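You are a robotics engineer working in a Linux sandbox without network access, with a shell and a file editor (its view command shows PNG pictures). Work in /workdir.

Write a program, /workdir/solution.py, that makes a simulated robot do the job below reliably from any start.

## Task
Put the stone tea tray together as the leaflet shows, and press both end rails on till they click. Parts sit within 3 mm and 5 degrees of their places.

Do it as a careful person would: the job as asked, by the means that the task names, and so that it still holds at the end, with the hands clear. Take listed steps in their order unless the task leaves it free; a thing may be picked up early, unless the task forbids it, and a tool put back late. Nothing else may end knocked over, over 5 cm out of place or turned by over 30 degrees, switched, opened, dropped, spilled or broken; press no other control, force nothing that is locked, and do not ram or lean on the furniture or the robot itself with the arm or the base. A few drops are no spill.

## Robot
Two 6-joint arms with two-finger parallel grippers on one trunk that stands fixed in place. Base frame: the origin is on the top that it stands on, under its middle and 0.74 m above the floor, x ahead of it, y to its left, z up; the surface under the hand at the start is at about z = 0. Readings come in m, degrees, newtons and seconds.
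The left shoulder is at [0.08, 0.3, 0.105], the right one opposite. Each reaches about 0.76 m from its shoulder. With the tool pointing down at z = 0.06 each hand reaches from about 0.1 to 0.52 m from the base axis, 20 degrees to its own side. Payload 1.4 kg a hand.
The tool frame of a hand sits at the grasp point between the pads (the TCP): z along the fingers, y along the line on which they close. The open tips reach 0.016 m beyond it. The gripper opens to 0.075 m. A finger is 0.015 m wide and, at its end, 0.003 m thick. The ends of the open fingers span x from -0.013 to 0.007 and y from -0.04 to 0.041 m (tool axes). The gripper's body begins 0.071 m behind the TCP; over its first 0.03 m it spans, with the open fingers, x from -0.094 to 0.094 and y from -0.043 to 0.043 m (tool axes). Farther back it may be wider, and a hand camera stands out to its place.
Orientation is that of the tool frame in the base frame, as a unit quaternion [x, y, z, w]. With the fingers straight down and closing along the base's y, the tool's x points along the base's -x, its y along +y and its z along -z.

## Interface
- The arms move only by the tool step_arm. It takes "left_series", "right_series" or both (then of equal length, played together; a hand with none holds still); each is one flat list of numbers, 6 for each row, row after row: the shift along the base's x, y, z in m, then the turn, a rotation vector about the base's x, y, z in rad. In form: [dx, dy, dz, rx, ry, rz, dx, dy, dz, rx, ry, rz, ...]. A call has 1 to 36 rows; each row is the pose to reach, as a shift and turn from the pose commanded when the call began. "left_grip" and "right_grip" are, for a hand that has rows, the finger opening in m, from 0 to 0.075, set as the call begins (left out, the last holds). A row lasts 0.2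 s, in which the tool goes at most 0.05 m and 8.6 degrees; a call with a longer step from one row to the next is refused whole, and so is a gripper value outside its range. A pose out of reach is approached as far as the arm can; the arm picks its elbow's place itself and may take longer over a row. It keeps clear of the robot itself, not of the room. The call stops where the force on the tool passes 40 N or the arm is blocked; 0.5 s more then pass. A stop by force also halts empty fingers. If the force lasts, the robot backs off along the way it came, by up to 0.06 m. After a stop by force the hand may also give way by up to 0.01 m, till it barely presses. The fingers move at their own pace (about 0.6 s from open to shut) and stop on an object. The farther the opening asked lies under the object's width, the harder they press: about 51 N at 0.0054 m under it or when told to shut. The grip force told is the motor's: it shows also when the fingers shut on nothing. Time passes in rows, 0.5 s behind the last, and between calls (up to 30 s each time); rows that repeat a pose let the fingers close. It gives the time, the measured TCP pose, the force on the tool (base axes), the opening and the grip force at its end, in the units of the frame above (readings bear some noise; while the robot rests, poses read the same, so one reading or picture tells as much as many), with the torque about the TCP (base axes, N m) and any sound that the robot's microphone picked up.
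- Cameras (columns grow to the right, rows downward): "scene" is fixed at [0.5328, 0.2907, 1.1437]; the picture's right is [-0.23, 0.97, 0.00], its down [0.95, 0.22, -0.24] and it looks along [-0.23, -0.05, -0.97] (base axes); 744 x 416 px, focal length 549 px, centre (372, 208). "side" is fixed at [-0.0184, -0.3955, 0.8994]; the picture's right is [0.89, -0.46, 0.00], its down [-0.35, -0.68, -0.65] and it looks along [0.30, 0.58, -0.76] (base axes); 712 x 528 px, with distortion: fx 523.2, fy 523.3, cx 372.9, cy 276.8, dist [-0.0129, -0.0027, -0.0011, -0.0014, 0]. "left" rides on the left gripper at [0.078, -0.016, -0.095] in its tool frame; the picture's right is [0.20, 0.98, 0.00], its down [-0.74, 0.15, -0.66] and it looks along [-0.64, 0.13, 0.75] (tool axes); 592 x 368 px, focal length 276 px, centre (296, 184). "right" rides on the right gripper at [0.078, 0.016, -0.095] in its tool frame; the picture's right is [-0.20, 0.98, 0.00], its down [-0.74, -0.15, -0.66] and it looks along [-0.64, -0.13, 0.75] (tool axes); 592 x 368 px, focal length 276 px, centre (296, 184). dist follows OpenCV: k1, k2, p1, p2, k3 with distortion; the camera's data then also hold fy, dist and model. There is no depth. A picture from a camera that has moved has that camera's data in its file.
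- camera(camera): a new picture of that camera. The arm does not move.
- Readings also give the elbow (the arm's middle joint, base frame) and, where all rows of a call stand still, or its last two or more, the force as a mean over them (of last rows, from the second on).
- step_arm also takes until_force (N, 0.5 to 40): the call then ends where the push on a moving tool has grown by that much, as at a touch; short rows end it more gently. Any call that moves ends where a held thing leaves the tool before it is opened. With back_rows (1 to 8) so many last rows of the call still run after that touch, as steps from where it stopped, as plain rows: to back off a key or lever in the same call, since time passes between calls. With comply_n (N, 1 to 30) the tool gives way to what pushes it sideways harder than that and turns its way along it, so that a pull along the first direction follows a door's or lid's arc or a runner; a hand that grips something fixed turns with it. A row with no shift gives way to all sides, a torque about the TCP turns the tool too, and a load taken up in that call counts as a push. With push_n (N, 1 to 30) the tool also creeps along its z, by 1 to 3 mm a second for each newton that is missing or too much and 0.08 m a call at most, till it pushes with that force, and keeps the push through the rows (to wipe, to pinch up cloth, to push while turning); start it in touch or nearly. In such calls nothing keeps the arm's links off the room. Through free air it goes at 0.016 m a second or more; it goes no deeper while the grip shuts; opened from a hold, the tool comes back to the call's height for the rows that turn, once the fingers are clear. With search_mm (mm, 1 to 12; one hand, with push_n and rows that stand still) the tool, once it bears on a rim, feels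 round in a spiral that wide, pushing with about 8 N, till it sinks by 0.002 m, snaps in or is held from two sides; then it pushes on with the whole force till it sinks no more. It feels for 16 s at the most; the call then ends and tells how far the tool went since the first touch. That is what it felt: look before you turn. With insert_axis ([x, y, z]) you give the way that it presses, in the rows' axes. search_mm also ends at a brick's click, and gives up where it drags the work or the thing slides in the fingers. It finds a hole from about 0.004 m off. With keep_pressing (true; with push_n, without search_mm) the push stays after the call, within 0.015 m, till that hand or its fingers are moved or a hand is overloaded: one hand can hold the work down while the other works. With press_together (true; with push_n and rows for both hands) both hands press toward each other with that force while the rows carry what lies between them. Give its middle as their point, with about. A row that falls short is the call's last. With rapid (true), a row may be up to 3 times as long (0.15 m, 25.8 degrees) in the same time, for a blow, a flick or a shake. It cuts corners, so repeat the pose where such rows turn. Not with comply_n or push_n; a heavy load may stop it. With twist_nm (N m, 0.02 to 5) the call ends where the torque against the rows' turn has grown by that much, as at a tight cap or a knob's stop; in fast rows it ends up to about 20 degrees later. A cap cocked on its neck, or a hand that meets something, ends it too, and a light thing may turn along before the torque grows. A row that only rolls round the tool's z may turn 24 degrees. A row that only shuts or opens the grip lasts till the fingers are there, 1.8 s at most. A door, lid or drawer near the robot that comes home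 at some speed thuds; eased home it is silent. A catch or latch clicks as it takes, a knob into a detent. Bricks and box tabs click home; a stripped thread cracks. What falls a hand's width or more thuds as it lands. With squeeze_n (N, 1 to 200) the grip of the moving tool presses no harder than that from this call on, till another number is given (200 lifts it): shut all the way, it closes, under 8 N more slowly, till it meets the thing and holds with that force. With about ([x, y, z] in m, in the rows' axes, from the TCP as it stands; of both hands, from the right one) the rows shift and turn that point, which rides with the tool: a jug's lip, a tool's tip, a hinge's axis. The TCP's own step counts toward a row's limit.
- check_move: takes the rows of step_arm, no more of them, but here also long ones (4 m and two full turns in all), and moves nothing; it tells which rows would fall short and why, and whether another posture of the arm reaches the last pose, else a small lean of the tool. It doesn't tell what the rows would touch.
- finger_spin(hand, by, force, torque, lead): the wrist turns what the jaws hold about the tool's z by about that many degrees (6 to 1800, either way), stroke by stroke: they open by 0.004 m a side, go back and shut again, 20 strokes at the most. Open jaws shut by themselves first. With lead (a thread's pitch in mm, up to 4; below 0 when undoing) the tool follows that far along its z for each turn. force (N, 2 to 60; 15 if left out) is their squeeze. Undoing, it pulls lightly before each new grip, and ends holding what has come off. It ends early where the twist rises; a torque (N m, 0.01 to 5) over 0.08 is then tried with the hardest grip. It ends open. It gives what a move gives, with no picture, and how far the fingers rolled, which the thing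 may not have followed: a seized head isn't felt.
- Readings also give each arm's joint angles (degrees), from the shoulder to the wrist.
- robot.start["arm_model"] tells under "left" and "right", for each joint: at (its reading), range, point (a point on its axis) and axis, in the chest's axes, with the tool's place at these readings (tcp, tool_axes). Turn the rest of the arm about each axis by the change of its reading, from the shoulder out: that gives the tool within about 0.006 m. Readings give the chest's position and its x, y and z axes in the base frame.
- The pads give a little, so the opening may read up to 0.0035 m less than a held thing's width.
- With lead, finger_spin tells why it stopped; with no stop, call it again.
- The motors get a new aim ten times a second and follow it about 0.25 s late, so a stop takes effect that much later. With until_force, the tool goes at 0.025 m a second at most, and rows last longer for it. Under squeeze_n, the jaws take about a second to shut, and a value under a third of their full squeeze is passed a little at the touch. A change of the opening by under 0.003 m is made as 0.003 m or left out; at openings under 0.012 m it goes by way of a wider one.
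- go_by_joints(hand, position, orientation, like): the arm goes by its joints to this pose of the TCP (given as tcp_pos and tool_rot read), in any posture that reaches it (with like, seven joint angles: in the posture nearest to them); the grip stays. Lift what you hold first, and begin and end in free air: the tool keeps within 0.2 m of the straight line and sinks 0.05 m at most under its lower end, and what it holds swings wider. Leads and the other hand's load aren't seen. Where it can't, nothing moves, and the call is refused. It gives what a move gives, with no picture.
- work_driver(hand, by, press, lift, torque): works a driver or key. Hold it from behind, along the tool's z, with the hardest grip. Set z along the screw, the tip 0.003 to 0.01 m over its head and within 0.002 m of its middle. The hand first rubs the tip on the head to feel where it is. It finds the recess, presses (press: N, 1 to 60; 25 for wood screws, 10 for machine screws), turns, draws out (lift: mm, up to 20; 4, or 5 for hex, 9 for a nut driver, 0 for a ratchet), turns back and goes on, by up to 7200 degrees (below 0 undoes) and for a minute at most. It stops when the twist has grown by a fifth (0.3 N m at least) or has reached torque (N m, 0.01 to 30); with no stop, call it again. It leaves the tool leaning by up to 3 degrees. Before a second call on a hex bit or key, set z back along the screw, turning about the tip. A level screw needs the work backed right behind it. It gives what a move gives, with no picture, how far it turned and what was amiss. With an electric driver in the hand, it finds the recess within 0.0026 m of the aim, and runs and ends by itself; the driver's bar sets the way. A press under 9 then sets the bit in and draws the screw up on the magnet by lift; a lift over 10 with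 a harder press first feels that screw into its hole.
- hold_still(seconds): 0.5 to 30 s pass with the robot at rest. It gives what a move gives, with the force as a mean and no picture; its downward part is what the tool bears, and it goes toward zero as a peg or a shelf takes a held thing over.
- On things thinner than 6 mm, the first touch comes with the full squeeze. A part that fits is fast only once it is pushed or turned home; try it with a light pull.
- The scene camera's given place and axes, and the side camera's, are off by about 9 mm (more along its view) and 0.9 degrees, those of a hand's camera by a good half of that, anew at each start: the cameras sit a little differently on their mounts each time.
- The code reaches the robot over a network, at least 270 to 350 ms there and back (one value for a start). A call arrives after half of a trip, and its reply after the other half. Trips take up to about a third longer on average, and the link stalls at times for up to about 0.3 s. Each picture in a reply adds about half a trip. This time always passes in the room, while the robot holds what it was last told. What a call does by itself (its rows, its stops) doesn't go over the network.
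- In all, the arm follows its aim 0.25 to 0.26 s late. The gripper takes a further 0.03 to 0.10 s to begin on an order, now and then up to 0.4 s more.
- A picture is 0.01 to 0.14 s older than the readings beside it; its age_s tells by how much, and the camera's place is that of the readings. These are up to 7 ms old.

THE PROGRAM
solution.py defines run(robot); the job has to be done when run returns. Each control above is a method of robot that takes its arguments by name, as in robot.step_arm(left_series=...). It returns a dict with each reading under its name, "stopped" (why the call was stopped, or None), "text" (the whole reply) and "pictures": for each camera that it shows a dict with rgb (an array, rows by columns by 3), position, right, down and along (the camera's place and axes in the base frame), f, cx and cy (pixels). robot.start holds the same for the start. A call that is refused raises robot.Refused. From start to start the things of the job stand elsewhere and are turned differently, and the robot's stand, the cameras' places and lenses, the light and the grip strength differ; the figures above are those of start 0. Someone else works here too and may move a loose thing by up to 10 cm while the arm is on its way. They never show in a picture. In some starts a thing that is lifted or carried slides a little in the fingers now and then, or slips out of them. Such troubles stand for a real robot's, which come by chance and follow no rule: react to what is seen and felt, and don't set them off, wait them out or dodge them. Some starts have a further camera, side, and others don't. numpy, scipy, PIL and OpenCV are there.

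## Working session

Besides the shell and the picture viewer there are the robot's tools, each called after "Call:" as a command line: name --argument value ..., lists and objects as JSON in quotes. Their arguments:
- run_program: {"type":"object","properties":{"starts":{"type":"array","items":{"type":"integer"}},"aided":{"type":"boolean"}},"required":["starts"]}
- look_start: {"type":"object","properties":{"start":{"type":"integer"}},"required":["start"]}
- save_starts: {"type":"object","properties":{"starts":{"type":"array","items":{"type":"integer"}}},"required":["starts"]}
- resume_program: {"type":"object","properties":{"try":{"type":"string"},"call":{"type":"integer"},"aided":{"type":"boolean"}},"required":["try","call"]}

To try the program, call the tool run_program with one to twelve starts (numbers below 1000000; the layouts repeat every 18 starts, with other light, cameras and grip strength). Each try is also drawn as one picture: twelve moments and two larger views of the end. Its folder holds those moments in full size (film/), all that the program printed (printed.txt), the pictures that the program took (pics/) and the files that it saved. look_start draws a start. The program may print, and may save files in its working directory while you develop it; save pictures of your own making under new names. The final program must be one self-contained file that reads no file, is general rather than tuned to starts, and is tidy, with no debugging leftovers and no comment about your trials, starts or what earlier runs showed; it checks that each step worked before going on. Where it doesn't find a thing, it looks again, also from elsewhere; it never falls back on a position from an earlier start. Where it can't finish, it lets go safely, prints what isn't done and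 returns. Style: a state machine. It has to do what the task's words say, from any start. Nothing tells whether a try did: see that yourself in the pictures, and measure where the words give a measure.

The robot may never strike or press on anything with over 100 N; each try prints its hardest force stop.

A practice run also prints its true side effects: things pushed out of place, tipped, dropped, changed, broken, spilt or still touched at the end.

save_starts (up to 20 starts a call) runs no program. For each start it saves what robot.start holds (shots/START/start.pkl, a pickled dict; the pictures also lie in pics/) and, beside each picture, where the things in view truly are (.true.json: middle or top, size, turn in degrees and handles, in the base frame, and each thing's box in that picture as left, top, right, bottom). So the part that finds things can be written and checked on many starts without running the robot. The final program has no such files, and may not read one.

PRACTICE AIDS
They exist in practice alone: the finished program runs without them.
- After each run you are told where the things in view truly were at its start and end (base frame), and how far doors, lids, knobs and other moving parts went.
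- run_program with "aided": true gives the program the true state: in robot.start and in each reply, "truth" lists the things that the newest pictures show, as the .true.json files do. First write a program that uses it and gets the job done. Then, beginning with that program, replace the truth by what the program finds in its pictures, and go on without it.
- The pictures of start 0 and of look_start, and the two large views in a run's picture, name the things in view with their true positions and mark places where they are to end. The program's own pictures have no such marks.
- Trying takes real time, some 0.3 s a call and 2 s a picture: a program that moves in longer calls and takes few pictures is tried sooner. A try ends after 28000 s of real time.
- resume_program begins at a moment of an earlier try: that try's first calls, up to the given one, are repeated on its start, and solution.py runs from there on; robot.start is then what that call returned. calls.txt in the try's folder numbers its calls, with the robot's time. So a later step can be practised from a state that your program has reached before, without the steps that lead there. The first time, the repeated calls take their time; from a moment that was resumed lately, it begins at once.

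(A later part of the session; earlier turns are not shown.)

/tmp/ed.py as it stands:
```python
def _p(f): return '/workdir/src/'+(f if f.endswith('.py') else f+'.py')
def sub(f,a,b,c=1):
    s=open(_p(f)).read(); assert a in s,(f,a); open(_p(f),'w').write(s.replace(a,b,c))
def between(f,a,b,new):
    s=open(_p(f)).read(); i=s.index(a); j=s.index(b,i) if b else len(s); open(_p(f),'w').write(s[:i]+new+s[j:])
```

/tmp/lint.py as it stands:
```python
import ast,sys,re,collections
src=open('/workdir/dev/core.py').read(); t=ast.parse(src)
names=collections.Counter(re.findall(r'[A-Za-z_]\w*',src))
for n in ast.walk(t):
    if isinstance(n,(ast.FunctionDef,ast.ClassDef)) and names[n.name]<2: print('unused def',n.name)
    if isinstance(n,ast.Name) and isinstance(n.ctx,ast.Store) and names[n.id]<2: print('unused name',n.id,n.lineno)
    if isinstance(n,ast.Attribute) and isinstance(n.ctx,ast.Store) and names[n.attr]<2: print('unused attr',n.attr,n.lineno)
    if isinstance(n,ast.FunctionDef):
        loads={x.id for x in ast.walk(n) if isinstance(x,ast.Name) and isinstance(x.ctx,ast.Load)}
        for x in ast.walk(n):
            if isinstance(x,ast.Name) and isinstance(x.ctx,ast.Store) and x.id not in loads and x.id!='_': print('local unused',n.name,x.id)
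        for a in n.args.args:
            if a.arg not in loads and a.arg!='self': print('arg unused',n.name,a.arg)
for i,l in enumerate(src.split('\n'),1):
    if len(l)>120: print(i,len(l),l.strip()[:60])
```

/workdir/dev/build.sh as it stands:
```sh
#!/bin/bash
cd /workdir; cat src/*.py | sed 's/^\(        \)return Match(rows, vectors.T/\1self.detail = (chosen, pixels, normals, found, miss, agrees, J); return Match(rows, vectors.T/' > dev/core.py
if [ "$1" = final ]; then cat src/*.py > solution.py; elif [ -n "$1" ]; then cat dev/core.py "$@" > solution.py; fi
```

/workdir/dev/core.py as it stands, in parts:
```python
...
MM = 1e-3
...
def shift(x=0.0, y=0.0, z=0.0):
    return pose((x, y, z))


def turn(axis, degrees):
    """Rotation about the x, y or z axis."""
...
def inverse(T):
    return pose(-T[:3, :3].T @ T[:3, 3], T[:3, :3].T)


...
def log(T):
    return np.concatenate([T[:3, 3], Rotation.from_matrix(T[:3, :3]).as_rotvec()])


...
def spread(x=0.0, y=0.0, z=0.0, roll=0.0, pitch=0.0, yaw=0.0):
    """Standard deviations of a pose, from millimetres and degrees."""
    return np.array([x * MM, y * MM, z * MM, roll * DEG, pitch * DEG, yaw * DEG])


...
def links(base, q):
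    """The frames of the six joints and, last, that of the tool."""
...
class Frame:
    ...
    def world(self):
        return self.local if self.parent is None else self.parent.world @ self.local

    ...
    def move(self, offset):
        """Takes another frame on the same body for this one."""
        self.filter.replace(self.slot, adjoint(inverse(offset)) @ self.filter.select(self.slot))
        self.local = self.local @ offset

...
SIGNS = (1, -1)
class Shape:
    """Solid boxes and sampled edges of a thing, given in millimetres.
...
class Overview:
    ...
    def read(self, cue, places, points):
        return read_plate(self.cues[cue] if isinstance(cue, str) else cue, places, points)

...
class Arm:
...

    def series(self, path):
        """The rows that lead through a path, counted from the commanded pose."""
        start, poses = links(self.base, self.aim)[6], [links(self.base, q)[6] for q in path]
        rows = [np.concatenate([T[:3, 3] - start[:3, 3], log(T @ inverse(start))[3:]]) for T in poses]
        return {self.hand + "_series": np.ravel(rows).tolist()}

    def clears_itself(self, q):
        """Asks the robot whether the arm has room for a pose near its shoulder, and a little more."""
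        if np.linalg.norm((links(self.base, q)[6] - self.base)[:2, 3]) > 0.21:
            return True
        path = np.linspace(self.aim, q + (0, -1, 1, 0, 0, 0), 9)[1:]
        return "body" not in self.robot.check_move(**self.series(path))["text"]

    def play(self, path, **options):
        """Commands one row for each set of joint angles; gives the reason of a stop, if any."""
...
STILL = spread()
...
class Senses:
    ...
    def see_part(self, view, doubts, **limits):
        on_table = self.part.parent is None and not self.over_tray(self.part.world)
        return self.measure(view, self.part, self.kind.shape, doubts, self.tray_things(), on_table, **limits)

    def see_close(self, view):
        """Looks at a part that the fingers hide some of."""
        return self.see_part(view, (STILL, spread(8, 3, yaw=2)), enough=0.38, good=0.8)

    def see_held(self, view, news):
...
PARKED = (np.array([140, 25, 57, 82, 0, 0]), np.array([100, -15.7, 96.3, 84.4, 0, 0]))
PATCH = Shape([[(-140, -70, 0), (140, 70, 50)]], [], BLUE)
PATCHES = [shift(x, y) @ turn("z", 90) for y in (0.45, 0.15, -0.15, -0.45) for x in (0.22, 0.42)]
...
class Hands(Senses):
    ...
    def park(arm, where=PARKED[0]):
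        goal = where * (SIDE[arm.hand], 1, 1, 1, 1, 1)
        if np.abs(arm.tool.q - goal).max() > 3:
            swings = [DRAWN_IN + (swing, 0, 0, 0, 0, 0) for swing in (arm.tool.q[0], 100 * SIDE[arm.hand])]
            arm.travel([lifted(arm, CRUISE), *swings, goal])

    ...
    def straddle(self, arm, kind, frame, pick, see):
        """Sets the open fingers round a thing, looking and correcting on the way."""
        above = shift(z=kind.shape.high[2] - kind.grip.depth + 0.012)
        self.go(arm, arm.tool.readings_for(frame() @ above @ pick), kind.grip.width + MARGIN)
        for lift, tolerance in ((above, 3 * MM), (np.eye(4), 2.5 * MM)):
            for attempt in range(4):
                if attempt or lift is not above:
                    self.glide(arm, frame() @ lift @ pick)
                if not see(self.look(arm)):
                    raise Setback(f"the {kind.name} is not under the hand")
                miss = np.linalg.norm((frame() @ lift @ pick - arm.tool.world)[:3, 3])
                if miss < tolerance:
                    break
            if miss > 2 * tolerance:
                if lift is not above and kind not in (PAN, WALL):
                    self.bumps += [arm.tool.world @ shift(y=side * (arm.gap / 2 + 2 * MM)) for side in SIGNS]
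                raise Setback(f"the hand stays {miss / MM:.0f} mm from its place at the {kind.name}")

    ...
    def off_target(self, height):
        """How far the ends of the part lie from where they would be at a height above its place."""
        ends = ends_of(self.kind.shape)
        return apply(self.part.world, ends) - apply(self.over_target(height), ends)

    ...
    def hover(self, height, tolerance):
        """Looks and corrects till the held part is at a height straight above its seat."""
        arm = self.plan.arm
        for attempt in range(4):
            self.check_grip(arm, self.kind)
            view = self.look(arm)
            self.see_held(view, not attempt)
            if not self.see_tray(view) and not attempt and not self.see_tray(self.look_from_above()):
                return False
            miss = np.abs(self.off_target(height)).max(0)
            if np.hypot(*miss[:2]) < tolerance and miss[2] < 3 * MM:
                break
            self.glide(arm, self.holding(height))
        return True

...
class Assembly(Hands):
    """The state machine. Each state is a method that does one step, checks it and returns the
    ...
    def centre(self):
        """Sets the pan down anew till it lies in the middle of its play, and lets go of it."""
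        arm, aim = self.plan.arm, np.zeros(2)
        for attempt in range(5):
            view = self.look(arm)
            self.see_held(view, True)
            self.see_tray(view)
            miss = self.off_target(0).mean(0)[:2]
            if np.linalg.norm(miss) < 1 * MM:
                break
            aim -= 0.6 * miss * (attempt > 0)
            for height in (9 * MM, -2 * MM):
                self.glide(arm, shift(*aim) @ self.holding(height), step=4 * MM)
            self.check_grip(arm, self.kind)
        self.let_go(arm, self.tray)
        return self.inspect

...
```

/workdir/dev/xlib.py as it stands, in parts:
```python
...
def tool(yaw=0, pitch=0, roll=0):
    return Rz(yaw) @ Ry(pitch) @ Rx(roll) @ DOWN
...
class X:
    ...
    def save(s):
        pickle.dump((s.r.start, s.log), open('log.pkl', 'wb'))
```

```bash
cd /workdir; cat > /tmp/e7.py <<'EOF'
exec(open('/tmp/ed.py').read())
between('e_arm', '''    def series(self, path):''', '''    def clears_itself''', '''    def series(self, path):
        """The rows that lead through a path, counted from the commanded pose, also past half a turn."""
        start, rows = links(self.base, self.aim)[6], [np.zeros(6)]
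        for T in (links(self.base, q)[6] for q in path):
            short = log(T @ inverse(start))[3:]
            ways = short, short * (1 - 2 * np.pi / max(np.linalg.norm(short), 1e-9))
            rows.append([*(T - start)[:3, 3], *min(ways, key=lambda way: np.linalg.norm(way - rows[-1][3:]))])
        return {self.hand + "_series": np.ravel(rows[1:]).tolist()}

''')
sub('h_job', '''self.bumps += [arm.tool.world @ shift(y=side * (arm.gap / 2 + 2 * MM)) for side in SIGNS]''',
 '''self.bumps += [frame() @ pick @ shift(y=side * (arm.gap / 2 + 2 * MM)) for side in SIGNS]''')
sub('g_senses', '''        """Looks at a part that the fingers hide some of."""
        return self.see_part(view, (STILL, spread(8, 3, yaw=2)), enough=0.38, good=0.8)
''', '''        """Looks at a part that the fingers hide some of; it takes a clear match to believe in a move."""
        return (self.see_part(view, (STILL, spread(8, 3, yaw=2)), enough=0.66, good=0.8)
                or self.see_part(view, [STILL], enough=0.38))
''')
sub('h_job', '''        arm, aim = self.plan.arm, np.zeros(2)
''', '''        arm = self.plan.arm
        aim = middle = RIM_SLANT * arm.tool.world[:2, 0]
''')
sub('h_job', '''            miss = self.off_target(0).mean(0)[:2]
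''', '''            miss = self.off_target(0).mean(0)[:2] - middle
''')
sub('h_job', '''            aim -= 0.6 * miss * (attempt > 0)
''', '''            aim = aim - 0.6 * miss * (attempt > 0)
''')
sub('h_job', '''PATCH = Shape(''', '''RIM_SLANT = 1 * MM  # how much nearer a held pan looks to the hand's camera, which sees only its far rim
PATCH = Shape(''')
sub('h_job', 'RIM_SLANT = 1 * MM  # how much nearer a held pan looks to the hand\'s camera, which sees only its far rim', 'PAN_BIAS = 1 * MM  # how much nearer than it is a held pan looks to the camera of that hand')
sub('h_job', 'RIM_SLANT', 'PAN_BIAS')
EOF
python3 /tmp/e7.py; cat > /tmp/cmt.py <<'EOF'
def run(robot):
    a = Assembly(robot); arm = a.arms[0]; a.park(arm)
    for q in ([-5, -31, 143, 75, -10, -84], [-5, -20, 130, 75, 0, -84], [-5, 0, 110, 70, 0, -84], [-60, 0, 110, 70, 0, -110]):
        path = np.linspace(arm.aim, np.array(q, float), 9)[1:]; s = arm.series(path)
        print(np.round(np.linalg.norm(np.reshape(s['left_series'], (-1, 6))[:, 3:], axis=1), 1), robot.check_move(**s)['text'][:150])
    arm.play(list(np.linspace(arm.aim, np.array([-10, -15.7, 96.3, 84.4, 0, -100.]), 34)[1:])); print(arm.tool.q.round(1), arm.reply['stopped'])
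EOF
dev/build.sh /tmp/cmt.py
```

```text
(no output)
```

Call:
run_program --starts '[0]' --aided true

```text
start 0: the program ran to its end; ended at 20 s after 8 calls; force stops 0; side effects: none; picture: runs/037_start0/film.png
truly, at the start (base frame, m): stone tea tray middle [0.372, 0.24, 0.027], turned -85.0 degrees; drip pan middle [0.33, 0.49, 0.01], turned 0.0 degrees; notched bearer middle [0.257, 0.62, 0.01], turned -90.0 degrees; notched bearer middle [0.407, 0.662, 0.01], turned -95.0 degrees; pale slat middle [0.371, -0.013, 0.007], turned -3.0 degrees; dark slat middle [0.249, -0.105, 0.007], turned 0.0 degrees; pale slat middle [0.342, 0.047, 0.007], turned -6.0 degrees; pale slat middle [0.44, -0.252, 0.007], turned 16.0 degrees; pale slat middle [0.311, -0.068, 0.007], turned 1.0 degrees; dark slat middle [0.339, -0.146, 0.007], turned 2.0 degrees; pale slat middle [0.336, -0.18, 0.007], turned 0.0 degrees; end rail middle [0.155, 0.388, 0.015], turned -6.0 degrees; end rail middle [0.141, 0.084, 0.015], turned 14.0 degrees; tea tray leaflet middle [0.615, 0.241, 0.133], turned -94.0 degrees; rail block middle [0.155, 0.388, 0.007], turned -96.0 degrees; rail block middle [0.141, 0.084, 0.007], turned -76.0 degrees
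truly, at the end (base frame, m): stone tea tray middle [0.372, 0.24, 0.027], turned -85.0 degrees; drip pan middle [0.33, 0.49, 0.01], turned 0.0 degrees; notched bearer middle [0.257, 0.62, 0.01], turned -90.0 degrees; notched bearer middle [0.407, 0.662, 0.01], turned -95.0 degrees; pale slat middle [0.371, -0.013, 0.007], turned -3.0 degrees; dark slat middle [0.249, -0.105, 0.007], turned 0.0 degrees; pale slat middle [0.342, 0.047, 0.007], turned -6.0 degrees; pale slat middle [0.44, -0.252, 0.007], turned 16.0 degrees; pale slat middle [0.311, -0.068, 0.007], turned 1.0 degrees; dark slat middle [0.339, -0.146, 0.007], turned 2.0 degrees; pale slat middle [0.336, -0.18, 0.007], turned 0.0 degrees; end rail middle [0.155, 0.388, 0.015], turned -6.0 degrees; end rail middle [0.141, 0.084, 0.015], turned 14.0 degrees; rail block middle [0.155, 0.388, 0.007], turned -96.0 degrees; tea tray leaflet middle [0.615, 0.241, 0.133], turned -94.0 degrees; rail block middle [0.141, 0.084, 0.007], turned -76.0 degrees
[0.5 1.  1.5 2.  2.5 3.  3.5 4. ] left hand would fall short: row 8 (row 8: the arm would meet the robot's body; short by 0.031 m and 15.0 degrees; no clear posture reaches the last po
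[0.5 1.  1.5 2.  2.5 3.  3.5 4. ] every row is in reach
[0.5 1.  1.5 2.  2.5 3.  3.5 4. ] every row is in reach
[0.7 1.3 2.  2.7 3.4 4.  4.7 5.4] every row is in reach
[ -9.6 -15.3  95.8  84.3  -0.2 -99.8] None
```

```bash
cd /workdir; dev/build.sh dev/dbg.py; python3 /tmp/lint.py; cp -r src /tmp/src_038
```

```text
unused attr detail 747
747 171 self.detail = (chosen, pixels, normals, found, miss, agrees,
```

Call:
run_program --starts '[124,125,126,127,128,129,130,131,132,133,134,135]' --aided true

```text
start 124: the program ran to its end; ended at 1204 s after 564 calls; force stops 0; side effects: none; picture: runs/038_start124/film.png
truly, at the start (base frame, m): stone tea tray middle [0.398, 0.242, 0.027], turned -92.0 degrees; drip pan middle [0.38, 0.49, 0.01], turned 0.0 degrees; notched bearer middle [0.356, 0.613, 0.01], turned -92.0 degrees; notched bearer middle [0.497, 0.696, 0.01], turned 100.0 degrees; pale slat middle [0.389, -0.002, 0.007], turned -2.0 degrees; dark slat middle [0.389, -0.094, 0.007], turned 2.0 degrees; pale slat middle [0.382, 0.062, 0.007], turned 1.0 degrees; pale slat middle [0.409, -0.233, 0.007], turned 3.0 degrees; pale slat middle [0.304, -0.051, 0.007], turned 1.0 degrees; dark slat middle [0.297, -0.319, 0.007], turned -8.0 degrees; pale slat middle [0.468, -0.184, 0.007], turned -7.0 degrees; end rail middle [0.186, 0.317, 0.015], turned 12.0 degrees; end rail middle [0.127, 0.089, 0.012], turned -166.0 degrees; rail block middle [0.186, 0.317, 0.007], turned -78.0 degrees; tea tray leaflet middle [0.657, 0.211, 0.133], turned -91.0 degrees; rail block middle [0.215, 0.095, 0.007], turned -90.0 degrees
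truly, at the end (base frame, m): stone tea tray middle [0.4, 0.243, 0.027], turned -93.0 degrees; drip pan middle [0.399, 0.243, 0.018], turned -92.0 degrees; notched bearer middle [0.402, 0.313, 0.04], turned -92.0 degrees; notched bearer middle [0.397, 0.173, 0.04], turned 87.0 degrees; pale slat middle [0.4, 0.243, 0.048], turned -92.0 degrees; dark slat middle [0.45, 0.241, 0.048], turned -92.0 degrees; pale slat middle [0.475, 0.24, 0.048], turned -92.0 degrees; pale slat middle [0.324, 0.247, 0.048], turned 88.0 degrees; pale slat middle [0.425, 0.242, 0.048], turned -92.0 degrees; dark slat middle [0.35, 0.245, 0.048], turned 88.0 degrees; pale slat middle [0.374, 0.244, 0.048], turned 87.0 degrees; end rail middle [0.405, 0.363, 0.055], turned -92.0 degrees; end rail middle [0.395, 0.123, 0.055], turned -93.0 degrees
The tea tray is put together.

start 125: the program ran to its end; ended at 1186 s after 476 calls; force stops 0; side effects: none; picture: runs/038_start125/film.png
truly, at the start (base frame, m): stone tea tray middle [0.365, 0.226, 0.027], turned 68.0 degrees; drip pan middle [0.37, 0.494, 0.01], turned 0.0 degrees; notched bearer middle [0.323, 0.61, 0.01], turned -96.0 degrees; notched bearer middle [0.38, 0.728, 0.01], turned -146.0 degrees; pale slat middle [0.263, -0.021, 0.007], turned -5.0 degrees; dark slat middle [0.319, -0.095, 0.007], turned -5.0 degrees; pale slat middle [0.328, 0.023, 0.007], turned 0.0 degrees; pale slat middle [0.244, -0.246, 0.007], turned -6.0 degrees; pale slat middle [0.244, -0.324, 0.007], turned -14.0 degrees; dark slat middle [0.332, -0.143, 0.007], turned 2.0 degrees; pale slat middle [0.417, -0.203, 0.007], turned 0.0 degrees; end rail middle [0.164, 0.368, 0.015], turned -10.0 degrees; end rail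 middle [0.158, 0.127, 0.015], turned -4.0 degrees; tea tray leaflet middle [0.633, 0.251, 0.133], turned -88.0 degrees; rail block middle [0.164, 0.368, 0.007], turned -100.0 degrees; rail block middle [0.158, 0.127, 0.007], turned -94.0 degrees
truly, at the end (base frame, m): stone tea tray middle [0.365, 0.226, 0.027], turned 68.0 degrees; drip pan middle [0.365, 0.226, 0.018], turned 68.0 degrees; notched bearer middle [0.391, 0.291, 0.04], turned -112.0 degrees; notched bearer middle [0.339, 0.161, 0.04], turned -112.0 degrees; pale slat middle [0.435, 0.197, 0.048], turned 68.0 degrees; dark slat middle [0.411, 0.206, 0.048], turned 68.0 degrees; pale slat middle [0.388, 0.217, 0.048], turned 68.0 degrees; pale slat middle [0.365, 0.227, 0.048], turned -112.0 degrees; pale slat middle [0.295, 0.254, 0.048], turned -112.0 degrees; dark slat middle [0.319, 0.245, 0.048], turned -112.0 degrees; pale slat middle [0.342, 0.235, 0.048], turned -112.0 degrees; end rail middle [0.41, 0.337, 0.055], turned -112.0 degrees; end rail middle [0.32, 0.115, 0.055], turned 68.0 degrees
The tea tray is put together.

start 126: the program ran to its end; ended at 1151 s after 428 calls; force stops 0; side effects: none; picture: runs/038_start126/film.png
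truly, at the start (base frame, m): stone tea tray middle [0.372, 0.24, 0.027], turned -85.0 degrees; drip pan middle [0.33, 0.49, 0.01], turned 0.0 degrees; notched bearer middle [0.257, 0.62, 0.01], turned -90.0 degrees; notched bearer middle [0.407, 0.662, 0.01], turned -95.0 degrees; pale slat middle [0.371, -0.013, 0.007], turned -3.0 degrees; dark slat middle [0.249, -0.105, 0.007], turned 0.0 degrees; pale slat middle [0.342, 0.047, 0.007], turned -6.0 degrees; pale slat middle [0.44, -0.252, 0.007], turned 16.0 degrees; pale slat middle [0.311, -0.068, 0.007], turned 1.0 degrees; dark slat middle [0.339, -0.146, 0.007], turned 2.0 degrees; pale slat middle [0.336, -0.18, 0.007], turned 0.0 degrees; end rail middle [0.155, 0.388, 0.015], turned -6.0 degrees; end rail middle [0.141, 0.084, 0.015], turned 14.0 degrees; tea tray leaflet middle [0.615, 0.241, 0.133], turned -94.0 degrees; rail block middle [0.155, 0.388, 0.007], turned -96.0 degrees; yellow tea caddy middle [0.32, -0.62, 0.017], turned -90.0 degrees
truly, at the end (base frame, m): stone tea tray middle [0.372, 0.24, 0.027], turned -85.0 degrees; drip pan middle [0.372, 0.241, 0.018], turned -85.0 degrees; notched bearer middle [0.378, 0.17, 0.04], turned -85.0 degrees; notched bearer middle [0.365, 0.31, 0.04], turned -85.0 degrees; pale slat middle [0.346, 0.239, 0.048], turned -85.0 degrees; dark slat middle [0.322, 0.235, 0.048], turned -85.0 degrees; pale slat middle [0.297, 0.234, 0.048], turned -85.0 degrees; pale slat middle [0.446, 0.248, 0.048], turned 95.0 degrees; pale slat middle [0.372, 0.24, 0.048], turned -85.0 degrees; dark slat middle [0.421, 0.245, 0.048], turned 95.0 degrees; pale slat middle [0.396, 0.243, 0.048], turned 95.0 degrees; end rail middle [0.383, 0.121, 0.055], turned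 -85.0 degrees; end rail middle [0.361, 0.36, 0.055], turned 95.0 degrees; rail block middle [0.155, 0.388, 0.007], turned -96.0 degrees
Setback: the bearer is not under the hand.
The tea tray is put together.

start 127: the program ran to its end; ended at 1318 s after 494 calls; force stops 0; side effects: none; picture: runs/038_start127/film.png
truly, at the start (base frame, m): stone tea tray middle [0.433, 0.239, 0.027], turned -92.0 degrees; drip pan middle [0.372, 0.479, 0.01], turned -1.0 degrees; notched bearer middle [0.347, 0.608, 0.01], turned -84.0 degrees; notched bearer middle [0.295, 0.726, 0.01], turned 136.0 degrees; pale slat middle [0.3, -0.004, 0.007], turned 5.0 degrees; dark slat middle [0.409, -0.107, 0.007], turned 171.0 degrees; pale slat middle [0.37, 0.046, 0.007], turned 0.0 degrees; pale slat middle [0.353, -0.216, 0.007], turned 2.0 degrees; pale slat middle [0.386, -0.048, 0.007], turned 0.0 degrees; dark slat middle [0.288, -0.305, 0.007], turned 160.0 degrees; pale slat middle [0.403, -0.157, 0.007], turned 0.0 degrees; end rail middle [0.126, 0.444, 0.012], turned -175.0 degrees; end rail middle [0.239, 0.168, 0.015], turned -29.0 degrees; rail block middle [0.215, 0.345, 0.007], turned -90.0 degrees; rail block middle [0.239, 0.168, 0.007], turned -119.0 degrees; tea tray leaflet middle [0.675, 0.178, 0.133], turned -94.0 degrees
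truly, at the end (base frame, m): stone tea tray middle [0.433, 0.239, 0.027], turned -92.0 degrees; drip pan middle [0.433, 0.238, 0.018], turned -92.0 degrees; notched bearer middle [0.435, 0.308, 0.04], turned -92.0 degrees; notched bearer middle [0.432, 0.168, 0.04], turned 88.0 degrees; pale slat middle [0.509, 0.236, 0.048], turned 88.0 degrees; dark slat middle [0.484, 0.236, 0.048], turned -92.0 degrees; pale slat middle [0.459, 0.237, 0.048], turned -92.0 degrees; pale slat middle [0.359, 0.241, 0.048], turned 88.0 degrees; pale slat middle [0.434, 0.239, 0.048], turned -92.0 degrees; dark slat middle [0.384, 0.239, 0.048], turned -92.0 degrees; pale slat middle [0.408, 0.24, 0.048], turned 88.0 degrees; end rail middle [0.437, 0.359, 0.055], turned 88.0 degrees; end rail middle [0.43, 0.119, 0.055], turned 88.0 degrees
Setback: the bearer is not under the hand.
Setback: the right arm was stopped: stopped in row 8 (right hand): the held thing left the tool; the commanded pose is now the measured one.
Setback: the end rail stays 10 mm above its seat.
Setback: the end rail stays 10 mm above its seat.
The tea tray is put together.

start 128: the program ran to its end; ended at 1277 s after 482 calls; force stops 0; side effects: none; picture: runs/038_start128/film.png
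truly, at the start (base frame, m): stone tea tray middle [0.389, 0.217, 0.027], turned -97.0 degrees; drip pan middle [0.336, 0.488, 0.01], turned 4.0 degrees; notched bearer middle [0.332, 0.621, 0.01], turned -95.0 degrees; notched bearer middle [0.44, 0.713, 0.01], turned -53.0 degrees; pale slat middle [0.315, -0.002, 0.007], turned -3.0 degrees; dark slat middle [0.346, -0.086, 0.007], turned -1.0 degrees; pale slat middle [0.311, 0.041, 0.007], turned -3.0 degrees; pale slat middle [0.265, -0.204, 0.007], turned -2.0 degrees; pale slat middle [0.336, -0.048, 0.007], turned 0.0 degrees; dark slat middle [0.303, -0.287, 0.007], turned 174.0 degrees; pale slat middle [0.4, -0.149, 0.007], turned -10.0 degrees; end rail middle [0.14, 0.384, 0.015], turned -2.0 degrees; end rail middle [0.15, 0.044, 0.015], turned -5.0 degrees; tea tray leaflet middle [0.643, 0.259, 0.133], turned -92.0 degrees; rail block middle [0.14, 0.384, 0.007], turned -92.0 degrees; yellow tea caddy middle [0.32, -0.62, 0.017], turned -90.0 degrees
truly, at the end (base frame, m): stone tea tray middle [0.389, 0.217, 0.027], turned -97.0 degrees; drip pan middle [0.389, 0.217, 0.018], turned -97.0 degrees; notched bearer middle [0.398, 0.287, 0.04], turned -98.0 degrees; notched bearer middle [0.38, 0.147, 0.04], turned -97.0 degrees; pale slat middle [0.463, 0.208, 0.048], turned -97.0 degrees; dark slat middle [0.438, 0.211, 0.048], turned -97.0 degrees; pale slat middle [0.414, 0.214, 0.048], turned -97.0 degrees; pale slat middle [0.364, 0.221, 0.048], turned 83.0 degrees; pale slat middle [0.389, 0.217, 0.048], turned -97.0 degrees; dark slat middle [0.339, 0.224, 0.048], turned -97.0 degrees; pale slat middle [0.315, 0.228, 0.048], turned 83.0 degrees; end rail middle [0.404, 0.336, 0.055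], turned -98.0 degrees; end rail middle [0.373, 0.098, 0.055], turned 83.0 degrees; rail block middle [0.14, 0.384, 0.007], turned -92.0 degrees
Setback: the pale slat is not under the hand.
Setback: the left arm has no clear way.
Setback: the left arm can't reach there.
Setback: the left arm can't reach there.
Setback: the end rail doesn't go in with this grasp.
The tea tray is put together.

start 129: the program ran to its end; ended at 1490 s after 865 calls; force stops 0; side effects: none; picture: runs/038_start129/film.png
truly, at the start (base frame, m): stone tea tray middle [0.432, 0.174, 0.027], turned -94.0 degrees; drip pan middle [0.388, 0.435, 0.01], turned 2.0 degrees; notched bearer middle [0.209, 0.561, 0.01], turned -98.0 degrees; notched bearer middle [0.432, 0.625, 0.01], turned -112.0 degrees; pale slat middle [0.363, -0.054, 0.007], turned -3.0 degrees; dark slat middle [0.433, -0.142, 0.007], turned -1.0 degrees; pale slat middle [0.383, -0.016, 0.007], turned 0.0 degrees; pale slat middle [0.262, -0.337, 0.007], turned 173.0 degrees; pale slat middle [0.364, -0.1, 0.007], turned 3.0 degrees; dark slat middle [0.346, -0.18, 0.007], turned 0.0 degrees; pale slat middle [0.453, -0.226, 0.007], turned -8.0 degrees; end rail middle [0.217, 0.326, 0.015], turned -8.0 degrees; end rail middle [0.147, 0.074, 0.012], turned 9.0 degrees; rail block middle [0.217, 0.326, 0.007], turned -98.0 degrees; tea tray leaflet middle [0.672, 0.267, 0.133], turned -90.0 degrees; rail block middle [0.215, 0.045, 0.007], turned -90.0 degrees
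truly, at the end (base frame, m): stone tea tray middle [0.432, 0.174, 0.027], turned -94.0 degrees; drip pan middle [0.431, 0.175, 0.018], turned -93.0 degrees; notched bearer middle [0.436, 0.244, 0.04], turned -94.0 degrees; notched bearer middle [0.428, 0.104, 0.04], turned -94.0 degrees; pale slat middle [0.457, 0.172, 0.048], turned -94.0 degrees; dark slat middle [0.382, 0.178, 0.048], turned 86.0 degrees; pale slat middle [0.507, 0.17, 0.048], turned -94.0 degrees; pale slat middle [0.357, 0.18, 0.048], turned -94.0 degrees; pale slat middle [0.432, 0.174, 0.048], turned -94.0 degrees; dark slat middle [0.482, 0.172, 0.048], turned 86.0 degrees; pale slat middle [0.407, 0.177, 0.048], turned 86.0 degrees; end rail middle [0.44, 0.294, 0.055], turned -94.0 degrees; end rail middle [0.425, 0.054, 0.055], turned 86.0 degrees
The tea tray is put together.

start 130: the program ran to its end; ended at 4303 s after 7515 calls; force stops 0; side effects: none; picture: runs/038_start130/film.png
truly, at the start (base frame, m): stone tea tray middle [0.408, 0.098, 0.027], turned -8.0 degrees; drip pan middle [0.386, 0.345, 0.01], turned 4.0 degrees; notched bearer middle [0.392, 0.468, 0.01], turned -86.0 degrees; notched bearer middle [0.328, 0.538, 0.01], turned 109.0 degrees; pale slat middle [0.397, -0.147, 0.007], turned -4.0 degrees; dark slat middle [0.366, -0.244, 0.007], turned -5.0 degrees; pale slat middle [0.399, -0.061, 0.007], turned -4.0 degrees; pale slat middle [0.397, -0.448, 0.007], turned 152.0 degrees; pale slat middle [0.392, -0.195, 0.007], turned 1.0 degrees; dark slat middle [0.443, -0.296, 0.007], turned -1.0 degrees; pale slat middle [0.451, -0.354, 0.007], turned 2.0 degrees; end rail middle [0.22, 0.189, 0.015], turned 2.0 degrees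; end rail middle [0.145, 0.123, 0.012], turned 172.0 degrees; rail block middle [0.22, 0.189, 0.007], turned -88.0 degrees; rail block middle [0.215, -0.055, 0.007], turned -90.0 degrees; tea tray leaflet middle [0.684, 0.065, 0.133], turned -91.0 degrees
truly, at the end (base frame, m): stone tea tray middle [0.403, 0.111, 0.027], turned -7.0 degrees; drip pan middle [0.401, 0.112, 0.018], turned -7.0 degrees; notched bearer middle [0.333, 0.119, 0.04], turned 173.0 degrees; notched bearer middle [0.472, 0.103, 0.04], turned 173.0 degrees; pale slat middle [0.4, 0.086, 0.048], turned 173.0 degrees; dark slat middle [0.397, 0.061, 0.048], turned 173.0 degrees; pale slat middle [0.394, 0.036, 0.048], turned -7.0 degrees; pale slat middle [0.412, 0.185, 0.048], turned -7.0 degrees; pale slat middle [0.403, 0.11, 0.048], turned 173.0 degrees; dark slat middle [0.409, 0.16, 0.048], turned 173.0 degrees; pale slat middle [0.406, 0.135, 0.048], turned 173.0 degrees; end rail middle [0.22, 0.189, 0.015], turned 2.0 degrees; end rail middle [0.147, 0.138, 0.012], turned 172.0 degrees
Setback: the drip pan is not under the hand.
Setback: the drip pan lies 3 mm off its seat.
Setback: the end rail had to be moved to make room for the fingers.
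Setback: the end rail had to be moved to make room for the fingers.
Setback: the end rail had to be moved to make room for the fingers.
Setback: the end rail had to be moved to make room for the fingers.
Setback: the end rail had to be moved to make room for the fingers.
Setback: the end rail had to be moved to make room for the fingers.
Setback: the end rail had to be moved to make room for the fingers.
Setback: row 1 steps farther than a row can; nothing moved.
Setback: the end rail had to be moved to make room for the fingers.
Setback: the end rail had to be moved to make room for the fingers.
Setback: the right arm can't reach there.
Setback: the right arm can't reach there.
Not done: end rail, end rail

start 131: the program ran to its end; ended at 1258 s after 530 calls; force stops 0; side effects: none; picture: runs/038_start131/film.png
truly, at the start (base frame, m): stone tea tray middle [0.387, 0.176, 0.027], turned -90.0 degrees; drip pan middle [0.398, 0.428, 0.01], turned 0.0 degrees; notched bearer middle [0.469, 0.573, 0.01], turned -99.0 degrees; notched bearer middle [0.244, 0.636, 0.01], turned 148.0 degrees; pale slat middle [0.39, -0.051, 0.007], turned 5.0 degrees; dark slat middle [0.452, -0.356, 0.007], turned 156.0 degrees; pale slat middle [0.365, 0.012, 0.007], turned -2.0 degrees; pale slat middle [0.364, -0.274, 0.007], turned -1.0 degrees; pale slat middle [0.356, -0.13, 0.007], turned 6.0 degrees; dark slat middle [0.37, -0.177, 0.007], turned 0.0 degrees; pale slat middle [0.495, -0.218, 0.007], turned -174.0 degrees; end rail middle [0.206, 0.297, 0.015], turned 24.0 degrees; end rail middle [0.154, 0.055, 0.015], turned 0.0 degrees; rail block middle [0.206, 0.297, 0.007], turned -66.0 degrees; tea tray leaflet middle [0.64, 0.297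, 0.133], turned -88.0 degrees; rail block middle [0.154, 0.055, 0.007], turned -90.0 degrees
truly, at the end (base frame, m): stone tea tray middle [0.387, 0.176, 0.027], turned -90.0 degrees; drip pan middle [0.386, 0.176, 0.018], turned -91.0 degrees; notched bearer middle [0.386, 0.106, 0.04], turned -90.0 degrees; notched bearer middle [0.387, 0.245, 0.04], turned 90.0 degrees; pale slat middle [0.412, 0.176, 0.048], turned -90.0 degrees; dark slat middle [0.337, 0.176, 0.048], turned -90.0 degrees; pale slat middle [0.462, 0.176, 0.048], turned -90.0 degrees; pale slat middle [0.361, 0.176, 0.048], turned 90.0 degrees; pale slat middle [0.387, 0.176, 0.048], turned 90.0 degrees; dark slat middle [0.436, 0.176, 0.048], turned 90.0 degrees; pale slat middle [0.311, 0.177, 0.048], turned -90.0 degrees; end rail middle [0.388, 0.296, 0.055], turned -90.0 degrees; end rail middle [0.386, 0.056, 0.055], turned 90.0 degrees
Setback: the bearer is not under the hand.
The tea tray is put together.

start 132: the program ran to its end; ended at 1125 s after 539 calls; force stops 0; side effects: none; picture: runs/038_start132/film.png
truly, at the start (base frame, m): stone tea tray middle [0.409, -0.203, 0.027], turned 5.0 degrees; drip pan middle [0.395, 0.036, 0.01], turned -2.0 degrees; notched bearer middle [0.502, 0.263, 0.01], turned -79.0 degrees; notched bearer middle [0.338, 0.192, 0.01], turned -87.0 degrees; pale slat middle [0.423, -0.582, 0.007], turned 2.0 degrees; dark slat middle [0.371, -0.536, 0.007], turned -4.0 degrees; pale slat middle [0.355, -0.402, 0.007], turned 31.0 degrees; pale slat middle [0.47, -0.712, 0.007], turned -25.0 degrees; pale slat middle [0.386, -0.498, 0.007], turned 0.0 degrees; dark slat middle [0.148, -0.608, 0.007], turned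 107.0 degrees; pale slat middle [0.343, -0.623, 0.007], turned 1.0 degrees; end rail middle [0.162, -0.115, 0.015], turned 15.0 degrees; end rail middle [0.182, -0.367, 0.015], turned -8.0 degrees; rail block middle [0.182, -0.367, 0.007], turned -98.0 degrees
truly, at the end (base frame, m): stone tea tray middle [0.383, -0.205, 0.027], turned 6.0 degrees; drip pan middle [0.384, -0.205, 0.018], turned 5.0 degrees; notched bearer middle [0.313, -0.212, 0.04], turned -174.0 degrees; notched bearer middle [0.453, -0.198, 0.04], turned -174.0 degrees; pale slat middle [0.381, -0.18, 0.048], turned 6.0 degrees; dark slat middle [0.378, -0.155, 0.048], turned 6.0 degrees; pale slat middle [0.39, -0.28, 0.048], turned 5.0 degrees; pale slat middle [0.376, -0.13, 0.048], turned 6.0 degrees; pale slat middle [0.385, -0.23, 0.048], turned 6.0 degrees; dark slat middle [0.387, -0.255, 0.048], turned -174.0 degrees; pale slat middle [0.384, -0.205, 0.048], turned 5.0 degrees; end rail middle [0.264, -0.217, 0.055], turned 6.0 degrees; end rail middle [0.503, -0.194, 0.055], turned 6.0 degrees
Setback: the pale slat stays 6 mm above its seat.
The tea tray is put together.

start 133: the program ran to its end; ended at 1205 s after 449 calls; force stops 0; side effects: none; picture: runs/038_start133/film.png
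truly, at the start (base frame, m): stone tea tray middle [0.367, 0.24, 0.027], turned -97.0 degrees; drip pan middle [0.319, 0.491, 0.01], turned 1.0 degrees; notched bearer middle [0.37, 0.616, 0.01], turned 92.0 degrees; notched bearer middle [0.41, 0.73, 0.01], turned 34.0 degrees; pale slat middle [0.332, -0.002, 0.007], turned 5.0 degrees; dark slat middle [0.459, -0.121, 0.007], turned -178.0 degrees; pale slat middle [0.272, 0.053, 0.007], turned 7.0 degrees; pale slat middle [0.38, -0.214, 0.007], turned 3.0 degrees; pale slat middle [0.345, -0.063, 0.007], turned -3.0 degrees; dark slat middle [0.37, -0.286, 0.007], turned 175.0 degrees; pale slat middle [0.318, -0.169, 0.007], turned -2.0 degrees; end rail middle [0.141, 0.375, 0.015], turned -3.0 degrees; end rail middle [0.117, 0.112, 0.015], turned 0.0 degrees; rail block middle [0.141, 0.375, 0.007], turned -93.0 degrees; yellow tea caddy middle [0.32, -0.62, 0.017], turned -90.0 degrees; green tea caddy middle [0.22, -0.62, 0.017], turned -90.0 degrees
truly, at the end (base frame, m): stone tea tray middle [0.367, 0.24, 0.027], turned -97.0 degrees; drip pan middle [0.367, 0.24, 0.018], turned -97.0 degrees; notched bearer middle [0.375, 0.31, 0.04], turned 83.0 degrees; notched bearer middle [0.359, 0.171, 0.04], turned -97.0 degrees; pale slat middle [0.391, 0.237, 0.048], turned -97.0 degrees; dark slat middle [0.416, 0.235, 0.048], turned -97.0 degrees; pale slat middle [0.441, 0.232, 0.048], turned -97.0 degrees; pale slat middle [0.292, 0.25, 0.048], turned 83.0 degrees; pale slat middle [0.367, 0.24, 0.048], turned -97.0 degrees; dark slat middle [0.317, 0.246, 0.048], turned -97.0 degrees; pale slat middle [0.342, 0.244, 0.048], turned 83.0 degrees; end rail middle [0.381, 0.359, 0.055], turned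 -97.0 degrees; end rail middle [0.353, 0.121, 0.055], turned 83.0 degrees
Setback: the end rail stays 12 mm above its seat.
The tea tray is put together.

start 134: the program ran to its end; ended at 1187 s after 468 calls; force stops 0; side effects: none; picture: runs/038_start134/film.png
truly, at the start (base frame, m): stone tea tray middle [0.405, 0.174, 0.027], turned -83.0 degrees; drip pan middle [0.387, 0.442, 0.01], turned 176.0 degrees; notched bearer middle [0.331, 0.56, 0.01], turned -91.0 degrees; notched bearer middle [0.368, 0.673, 0.01], turned -64.0 degrees; pale slat middle [0.384, -0.046, 0.007], turned 3.0 degrees; dark slat middle [0.396, -0.32, 0.007], turned 175.0 degrees; pale slat middle [0.366, -0.011, 0.007], turned 0.0 degrees; pale slat middle [0.372, -0.271, 0.007], turned 0.0 degrees; pale slat middle [0.289, -0.114, 0.007], turned 6.0 degrees; dark slat middle [0.563, -0.083, 0.007], turned 1.0 degrees; pale slat middle [0.428, -0.232, 0.007], turned -2.0 degrees; end rail middle [0.162, 0.476, 0.012], turned -16.0 degrees; end rail middle [0.164, 0.096, 0.015], turned 12.0 degrees; rail block middle [0.215, 0.295, 0.007], turned -90.0 degrees; tea tray leaflet middle [0.69, 0.228, 0.133], turned -88.0 degrees; rail block middle [0.164, 0.096, 0.007], turned -78.0 degrees
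truly, at the end (base frame, m): stone tea tray middle [0.405, 0.173, 0.027], turned -83.0 degrees; drip pan middle [0.405, 0.174, 0.018], turned 97.0 degrees; notched bearer middle [0.414, 0.104, 0.04], turned -83.0 degrees; notched bearer middle [0.396, 0.243, 0.04], turned -83.0 degrees; pale slat middle [0.38, 0.17, 0.048], turned -83.0 degrees; dark slat middle [0.454, 0.18, 0.048], turned -83.0 degrees; pale slat middle [0.331, 0.163, 0.048], turned -83.0 degrees; pale slat middle [0.479, 0.183, 0.048], turned 97.0 degrees; pale slat middle [0.405, 0.173, 0.048], turned -83.0 degrees; dark slat middle [0.355, 0.168, 0.048], turned 97.0 degrees; pale slat middle [0.429, 0.177, 0.048], turned 97.0 degrees; end rail middle [0.42, 0.054, 0.055], turned -83.0 degrees; end rail middle [0.39, 0.293, 0.055], turned 97.0 degrees
Setback: the pale slat is not under the hand.
The tea tray is put together.

start 135: the program ran to its end; ended at 1239 s after 482 calls; force stops 0; side effects: none; picture: runs/038_start135/film.png
truly, at the start (base frame, m): stone tea tray middle [0.341, 0.223, 0.027], turned -108.0 degrees; drip pan middle [0.33, 0.49, 0.01], turned 0.0 degrees; notched bearer middle [0.295, 0.651, 0.01], turned -77.0 degrees; notched bearer middle [0.347, 0.736, 0.01], turned -73.0 degrees; pale slat middle [0.345, 0.007, 0.007], turned 0.0 degrees; dark slat middle [0.309, -0.091, 0.007], turned 2.0 degrees; pale slat middle [0.32, 0.04, 0.007], turned 0.0 degrees; pale slat middle [0.316, -0.28, 0.007], turned -9.0 degrees; pale slat middle [0.345, -0.04, 0.007], turned -7.0 degrees; dark slat middle [0.359, -0.139, 0.007], turned -4.0 degrees; pale slat middle [0.344, -0.204, 0.007], turned 10.0 degrees; end rail middle [0.154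, 0.341, 0.015], turned -5.0 degrees; end rail middle [0.143, 0.072, 0.015], turned 5.0 degrees; tea tray leaflet middle [0.63, 0.231, 0.133], turned -97.0 degrees; rail block middle [0.154, 0.341, 0.007], turned -95.0 degrees; rail block middle [0.143, 0.072, 0.007], turned -85.0 degrees
truly, at the end (base frame, m): stone tea tray middle [0.341, 0.223, 0.027], turned -108.0 degrees; drip pan middle [0.341, 0.223, 0.018], turned 73.0 degrees; notched bearer middle [0.361, 0.29, 0.04], turned -107.0 degrees; notched bearer middle [0.32, 0.156, 0.04], turned -107.0 degrees; pale slat middle [0.364, 0.216, 0.048], turned 73.0 degrees; dark slat middle [0.388, 0.208, 0.048], turned 73.0 degrees; pale slat middle [0.412, 0.201, 0.048], turned 73.0 degrees; pale slat middle [0.269, 0.246, 0.048], turned -107.0 degrees; pale slat middle [0.34, 0.223, 0.048], turned 73.0 degrees; dark slat middle [0.293, 0.238, 0.048], turned -107.0 degrees; pale slat middle [0.316, 0.231, 0.048], turned -107.0 degrees; end rail middle [0.377, 0.338, 0.055], turned -107.0 degrees; end rail middle [0.304, 0.109, 0.055], turned 72.0 degrees
Setback: the bearer is not under the hand.
Setback: the bearer stays 27 mm above its seat.
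The tea tray is put together.
```

```bash
cd /workdir; n=$(grep -m1 "NUDGE" runs/038_start130/log.txt | cut -d' ' -f1); awk -v a=$((n-800)) '$1>=a' runs/038_start130/log.txt | grep -E "SETBACK|recognise|plan end|NUDGE|survey|REFUSED|  ! " | sed -E 's/ +/ /g' | tail -42 | head -22 | cut -c1-190; echo; grep -E "plan end" runs/036_start112/log.txt; echo; n=$(grep -m1 "no clear way" runs/038_start128/log.txt | cut -d' ' -f1); dev/show 038_start128 $((n-8)) $((n+14)) 170 | grep -vE "glide|stone" | sed -E 's/ +/ /g'
```

```text
1455 1487 NUDGE
1636 1704 SETBACK the end rail had to be moved to make room for the fingers
1639 1718 survey leaflet end (151,124,82|89) end (227,185,92|69) rail(217,-59,90|109)
1646 1742 recognise 3 0.31 [-49. 188. 0. 0. 0. 71.] 3s true-est [ 7.8 -204.5 -7. 11.4]
1652 1761 recognise 0 7.10 [148. 125. 11. 0. 0. 82.] 6s true-est [ 2. 2. 0.3 -0.1]
2061 1761 NUDGE
2235 1988 SETBACK the end rail had to be moved to make room for the fingers
2239 2005 survey leaflet end (150,128,82|89) end (226,185,92|68) rail(217,-55,90|113)
2246 2029 recognise 0 0.20 [ 3. 185. 7. 0. 0. 43.] 2s true-est [ 64.9 -139.6 4.5 38.7]
2727 2034 NUDGE
2908 2280 SETBACK the end rail had to be moved to make room for the fingers
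2911 2294 survey leaflet end (151,126,81|89) end (227,185,92|71) rail(217,-57,90|108)
2918 2318 recognise 0 0.20 [277. 173. 68. 10. 51. 110.] 4s true-est [ 55.9 1.8 -57.7 -23.1]
3310 2327 NUDGE
3496 2548 SETBACK the end rail had to be moved to make room for the fingers
3499 2562 survey leaflet end (151,127,81|89) end (227,186,92|71) rail(217,-60,90|107)
3506 2584 recognise 0 1.09 [211. 178. 24. -4. -4. 92.] 9s true-est [ 10.7 -8.6 -10.7 -0. ]
3512 2605 recognise 0 5.97 [148. 131. 12. 4. 5. 82.] 9s true-est [ 1.2 2.1 -1.4 0.1]
4013 2605 NUDGE
4221 2876 SETBACK the end rail had to be moved to make room for the fingers
4224 2890 survey leaflet end (151,128,81|88) end (227,186,92|71) rail(218,-59,89|108)
4231 2910 recognise 0 0.40 [ -7. 111. 11. -27. -39. 108.] 3s true-est [ -40.6 -114.9 -97.2 -30.1]

453 1183    plan end rail left cost 14.4  lean 30 off 37 roll 0 at [221. 188.  14.]
519 1280    plan end rail left cost 0.4  lean 0 off 45 roll 0 at [146. 122.  12.]

376 980 APPROACH
376 980 plan end rail left cost 5.5 lean 0 off 70 roll 0 at [130. 385. 13.]
378 989 end rail OK q0.73/1.0/43 q0.87/1.0/44 [ 0.1 1.7 -0.4 -0.6 0.1 0.1] true-est [ -1.2 -11.4 1.5 -0.5]
380 991 end rail OK q0.86/1.0/42 [ 0.2 -0.2 -0.1 -0.2 0. -0.1] true-est [ -1.4 -11.3 1.6 -0.4]
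382 994 end rail OK q0.90/1.0/44 [ 0.2 -0.1 0.2 -0.3 -0.1 0. ] true-est [ -1.4 -11.1 1.3 -0.4]
382 994 GRASP
384 999 ALIGN
384 999 SETBACK the left arm has no clear way
384 999 RECOVER
386 1003 TAKE_STOCK
388 1009 survey leaflet end (141,39,84|81) rail(129,381,89|112)
388 1009 CARRY
388 1009 ALIGN
391 1020 end rail OK q0.93/1.0/28 [-0.2 -0. 0.1 -0.1 -0. 0. ] true-est [ 9.6 -0.6 7.8 0.6] TILT 4
393 1023 end rail OK q0.97/1.0/27 [-0. 0. -0. -0. 0. -0.] true-est [ 9.5 -0.2 2.9 0.1] TILT 1
395 1026 end rail OK q0.97/1.0/27 [-0. 0. 0. -0. -0. -0.] true-est [ 9.1 -0.9 1.6 -0. ] TILT 1
395 1026 INSERT
395 1026 SETBACK the left arm can't reach there
395 1026 RECOVER
397 1030 TAKE_STOCK
398 1038 ! step_arm None the left upper arm leant on something, up to 4 N
```

```bash
cd /workdir; ls runs/038_start130/film; python3 -c "
from PIL import Image
import glob
f=sorted(glob.glob('runs/038_start130/film/*'))
ims=[Image.open(x) for x in (f[4],f[-1])]; print(ims[0].size)
W=Image.new('RGB',(ims[0].width*2,ims[0].height)); [W.paste(im,(i*im.width,0)) for i,im in enumerate(ims)]; W.thumbnail((1400,700)); W.save('viz/a.png')"
```

```text
00_0s.png
01_140s.png
02_253s.png
03_581s.png
04_1000s.png
05_1455s.png
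06_1904s.png
07_2415s.png
08_2840s.png
09_3341s.png
10_3742s.png
11_4303s.png
(640, 400)
```

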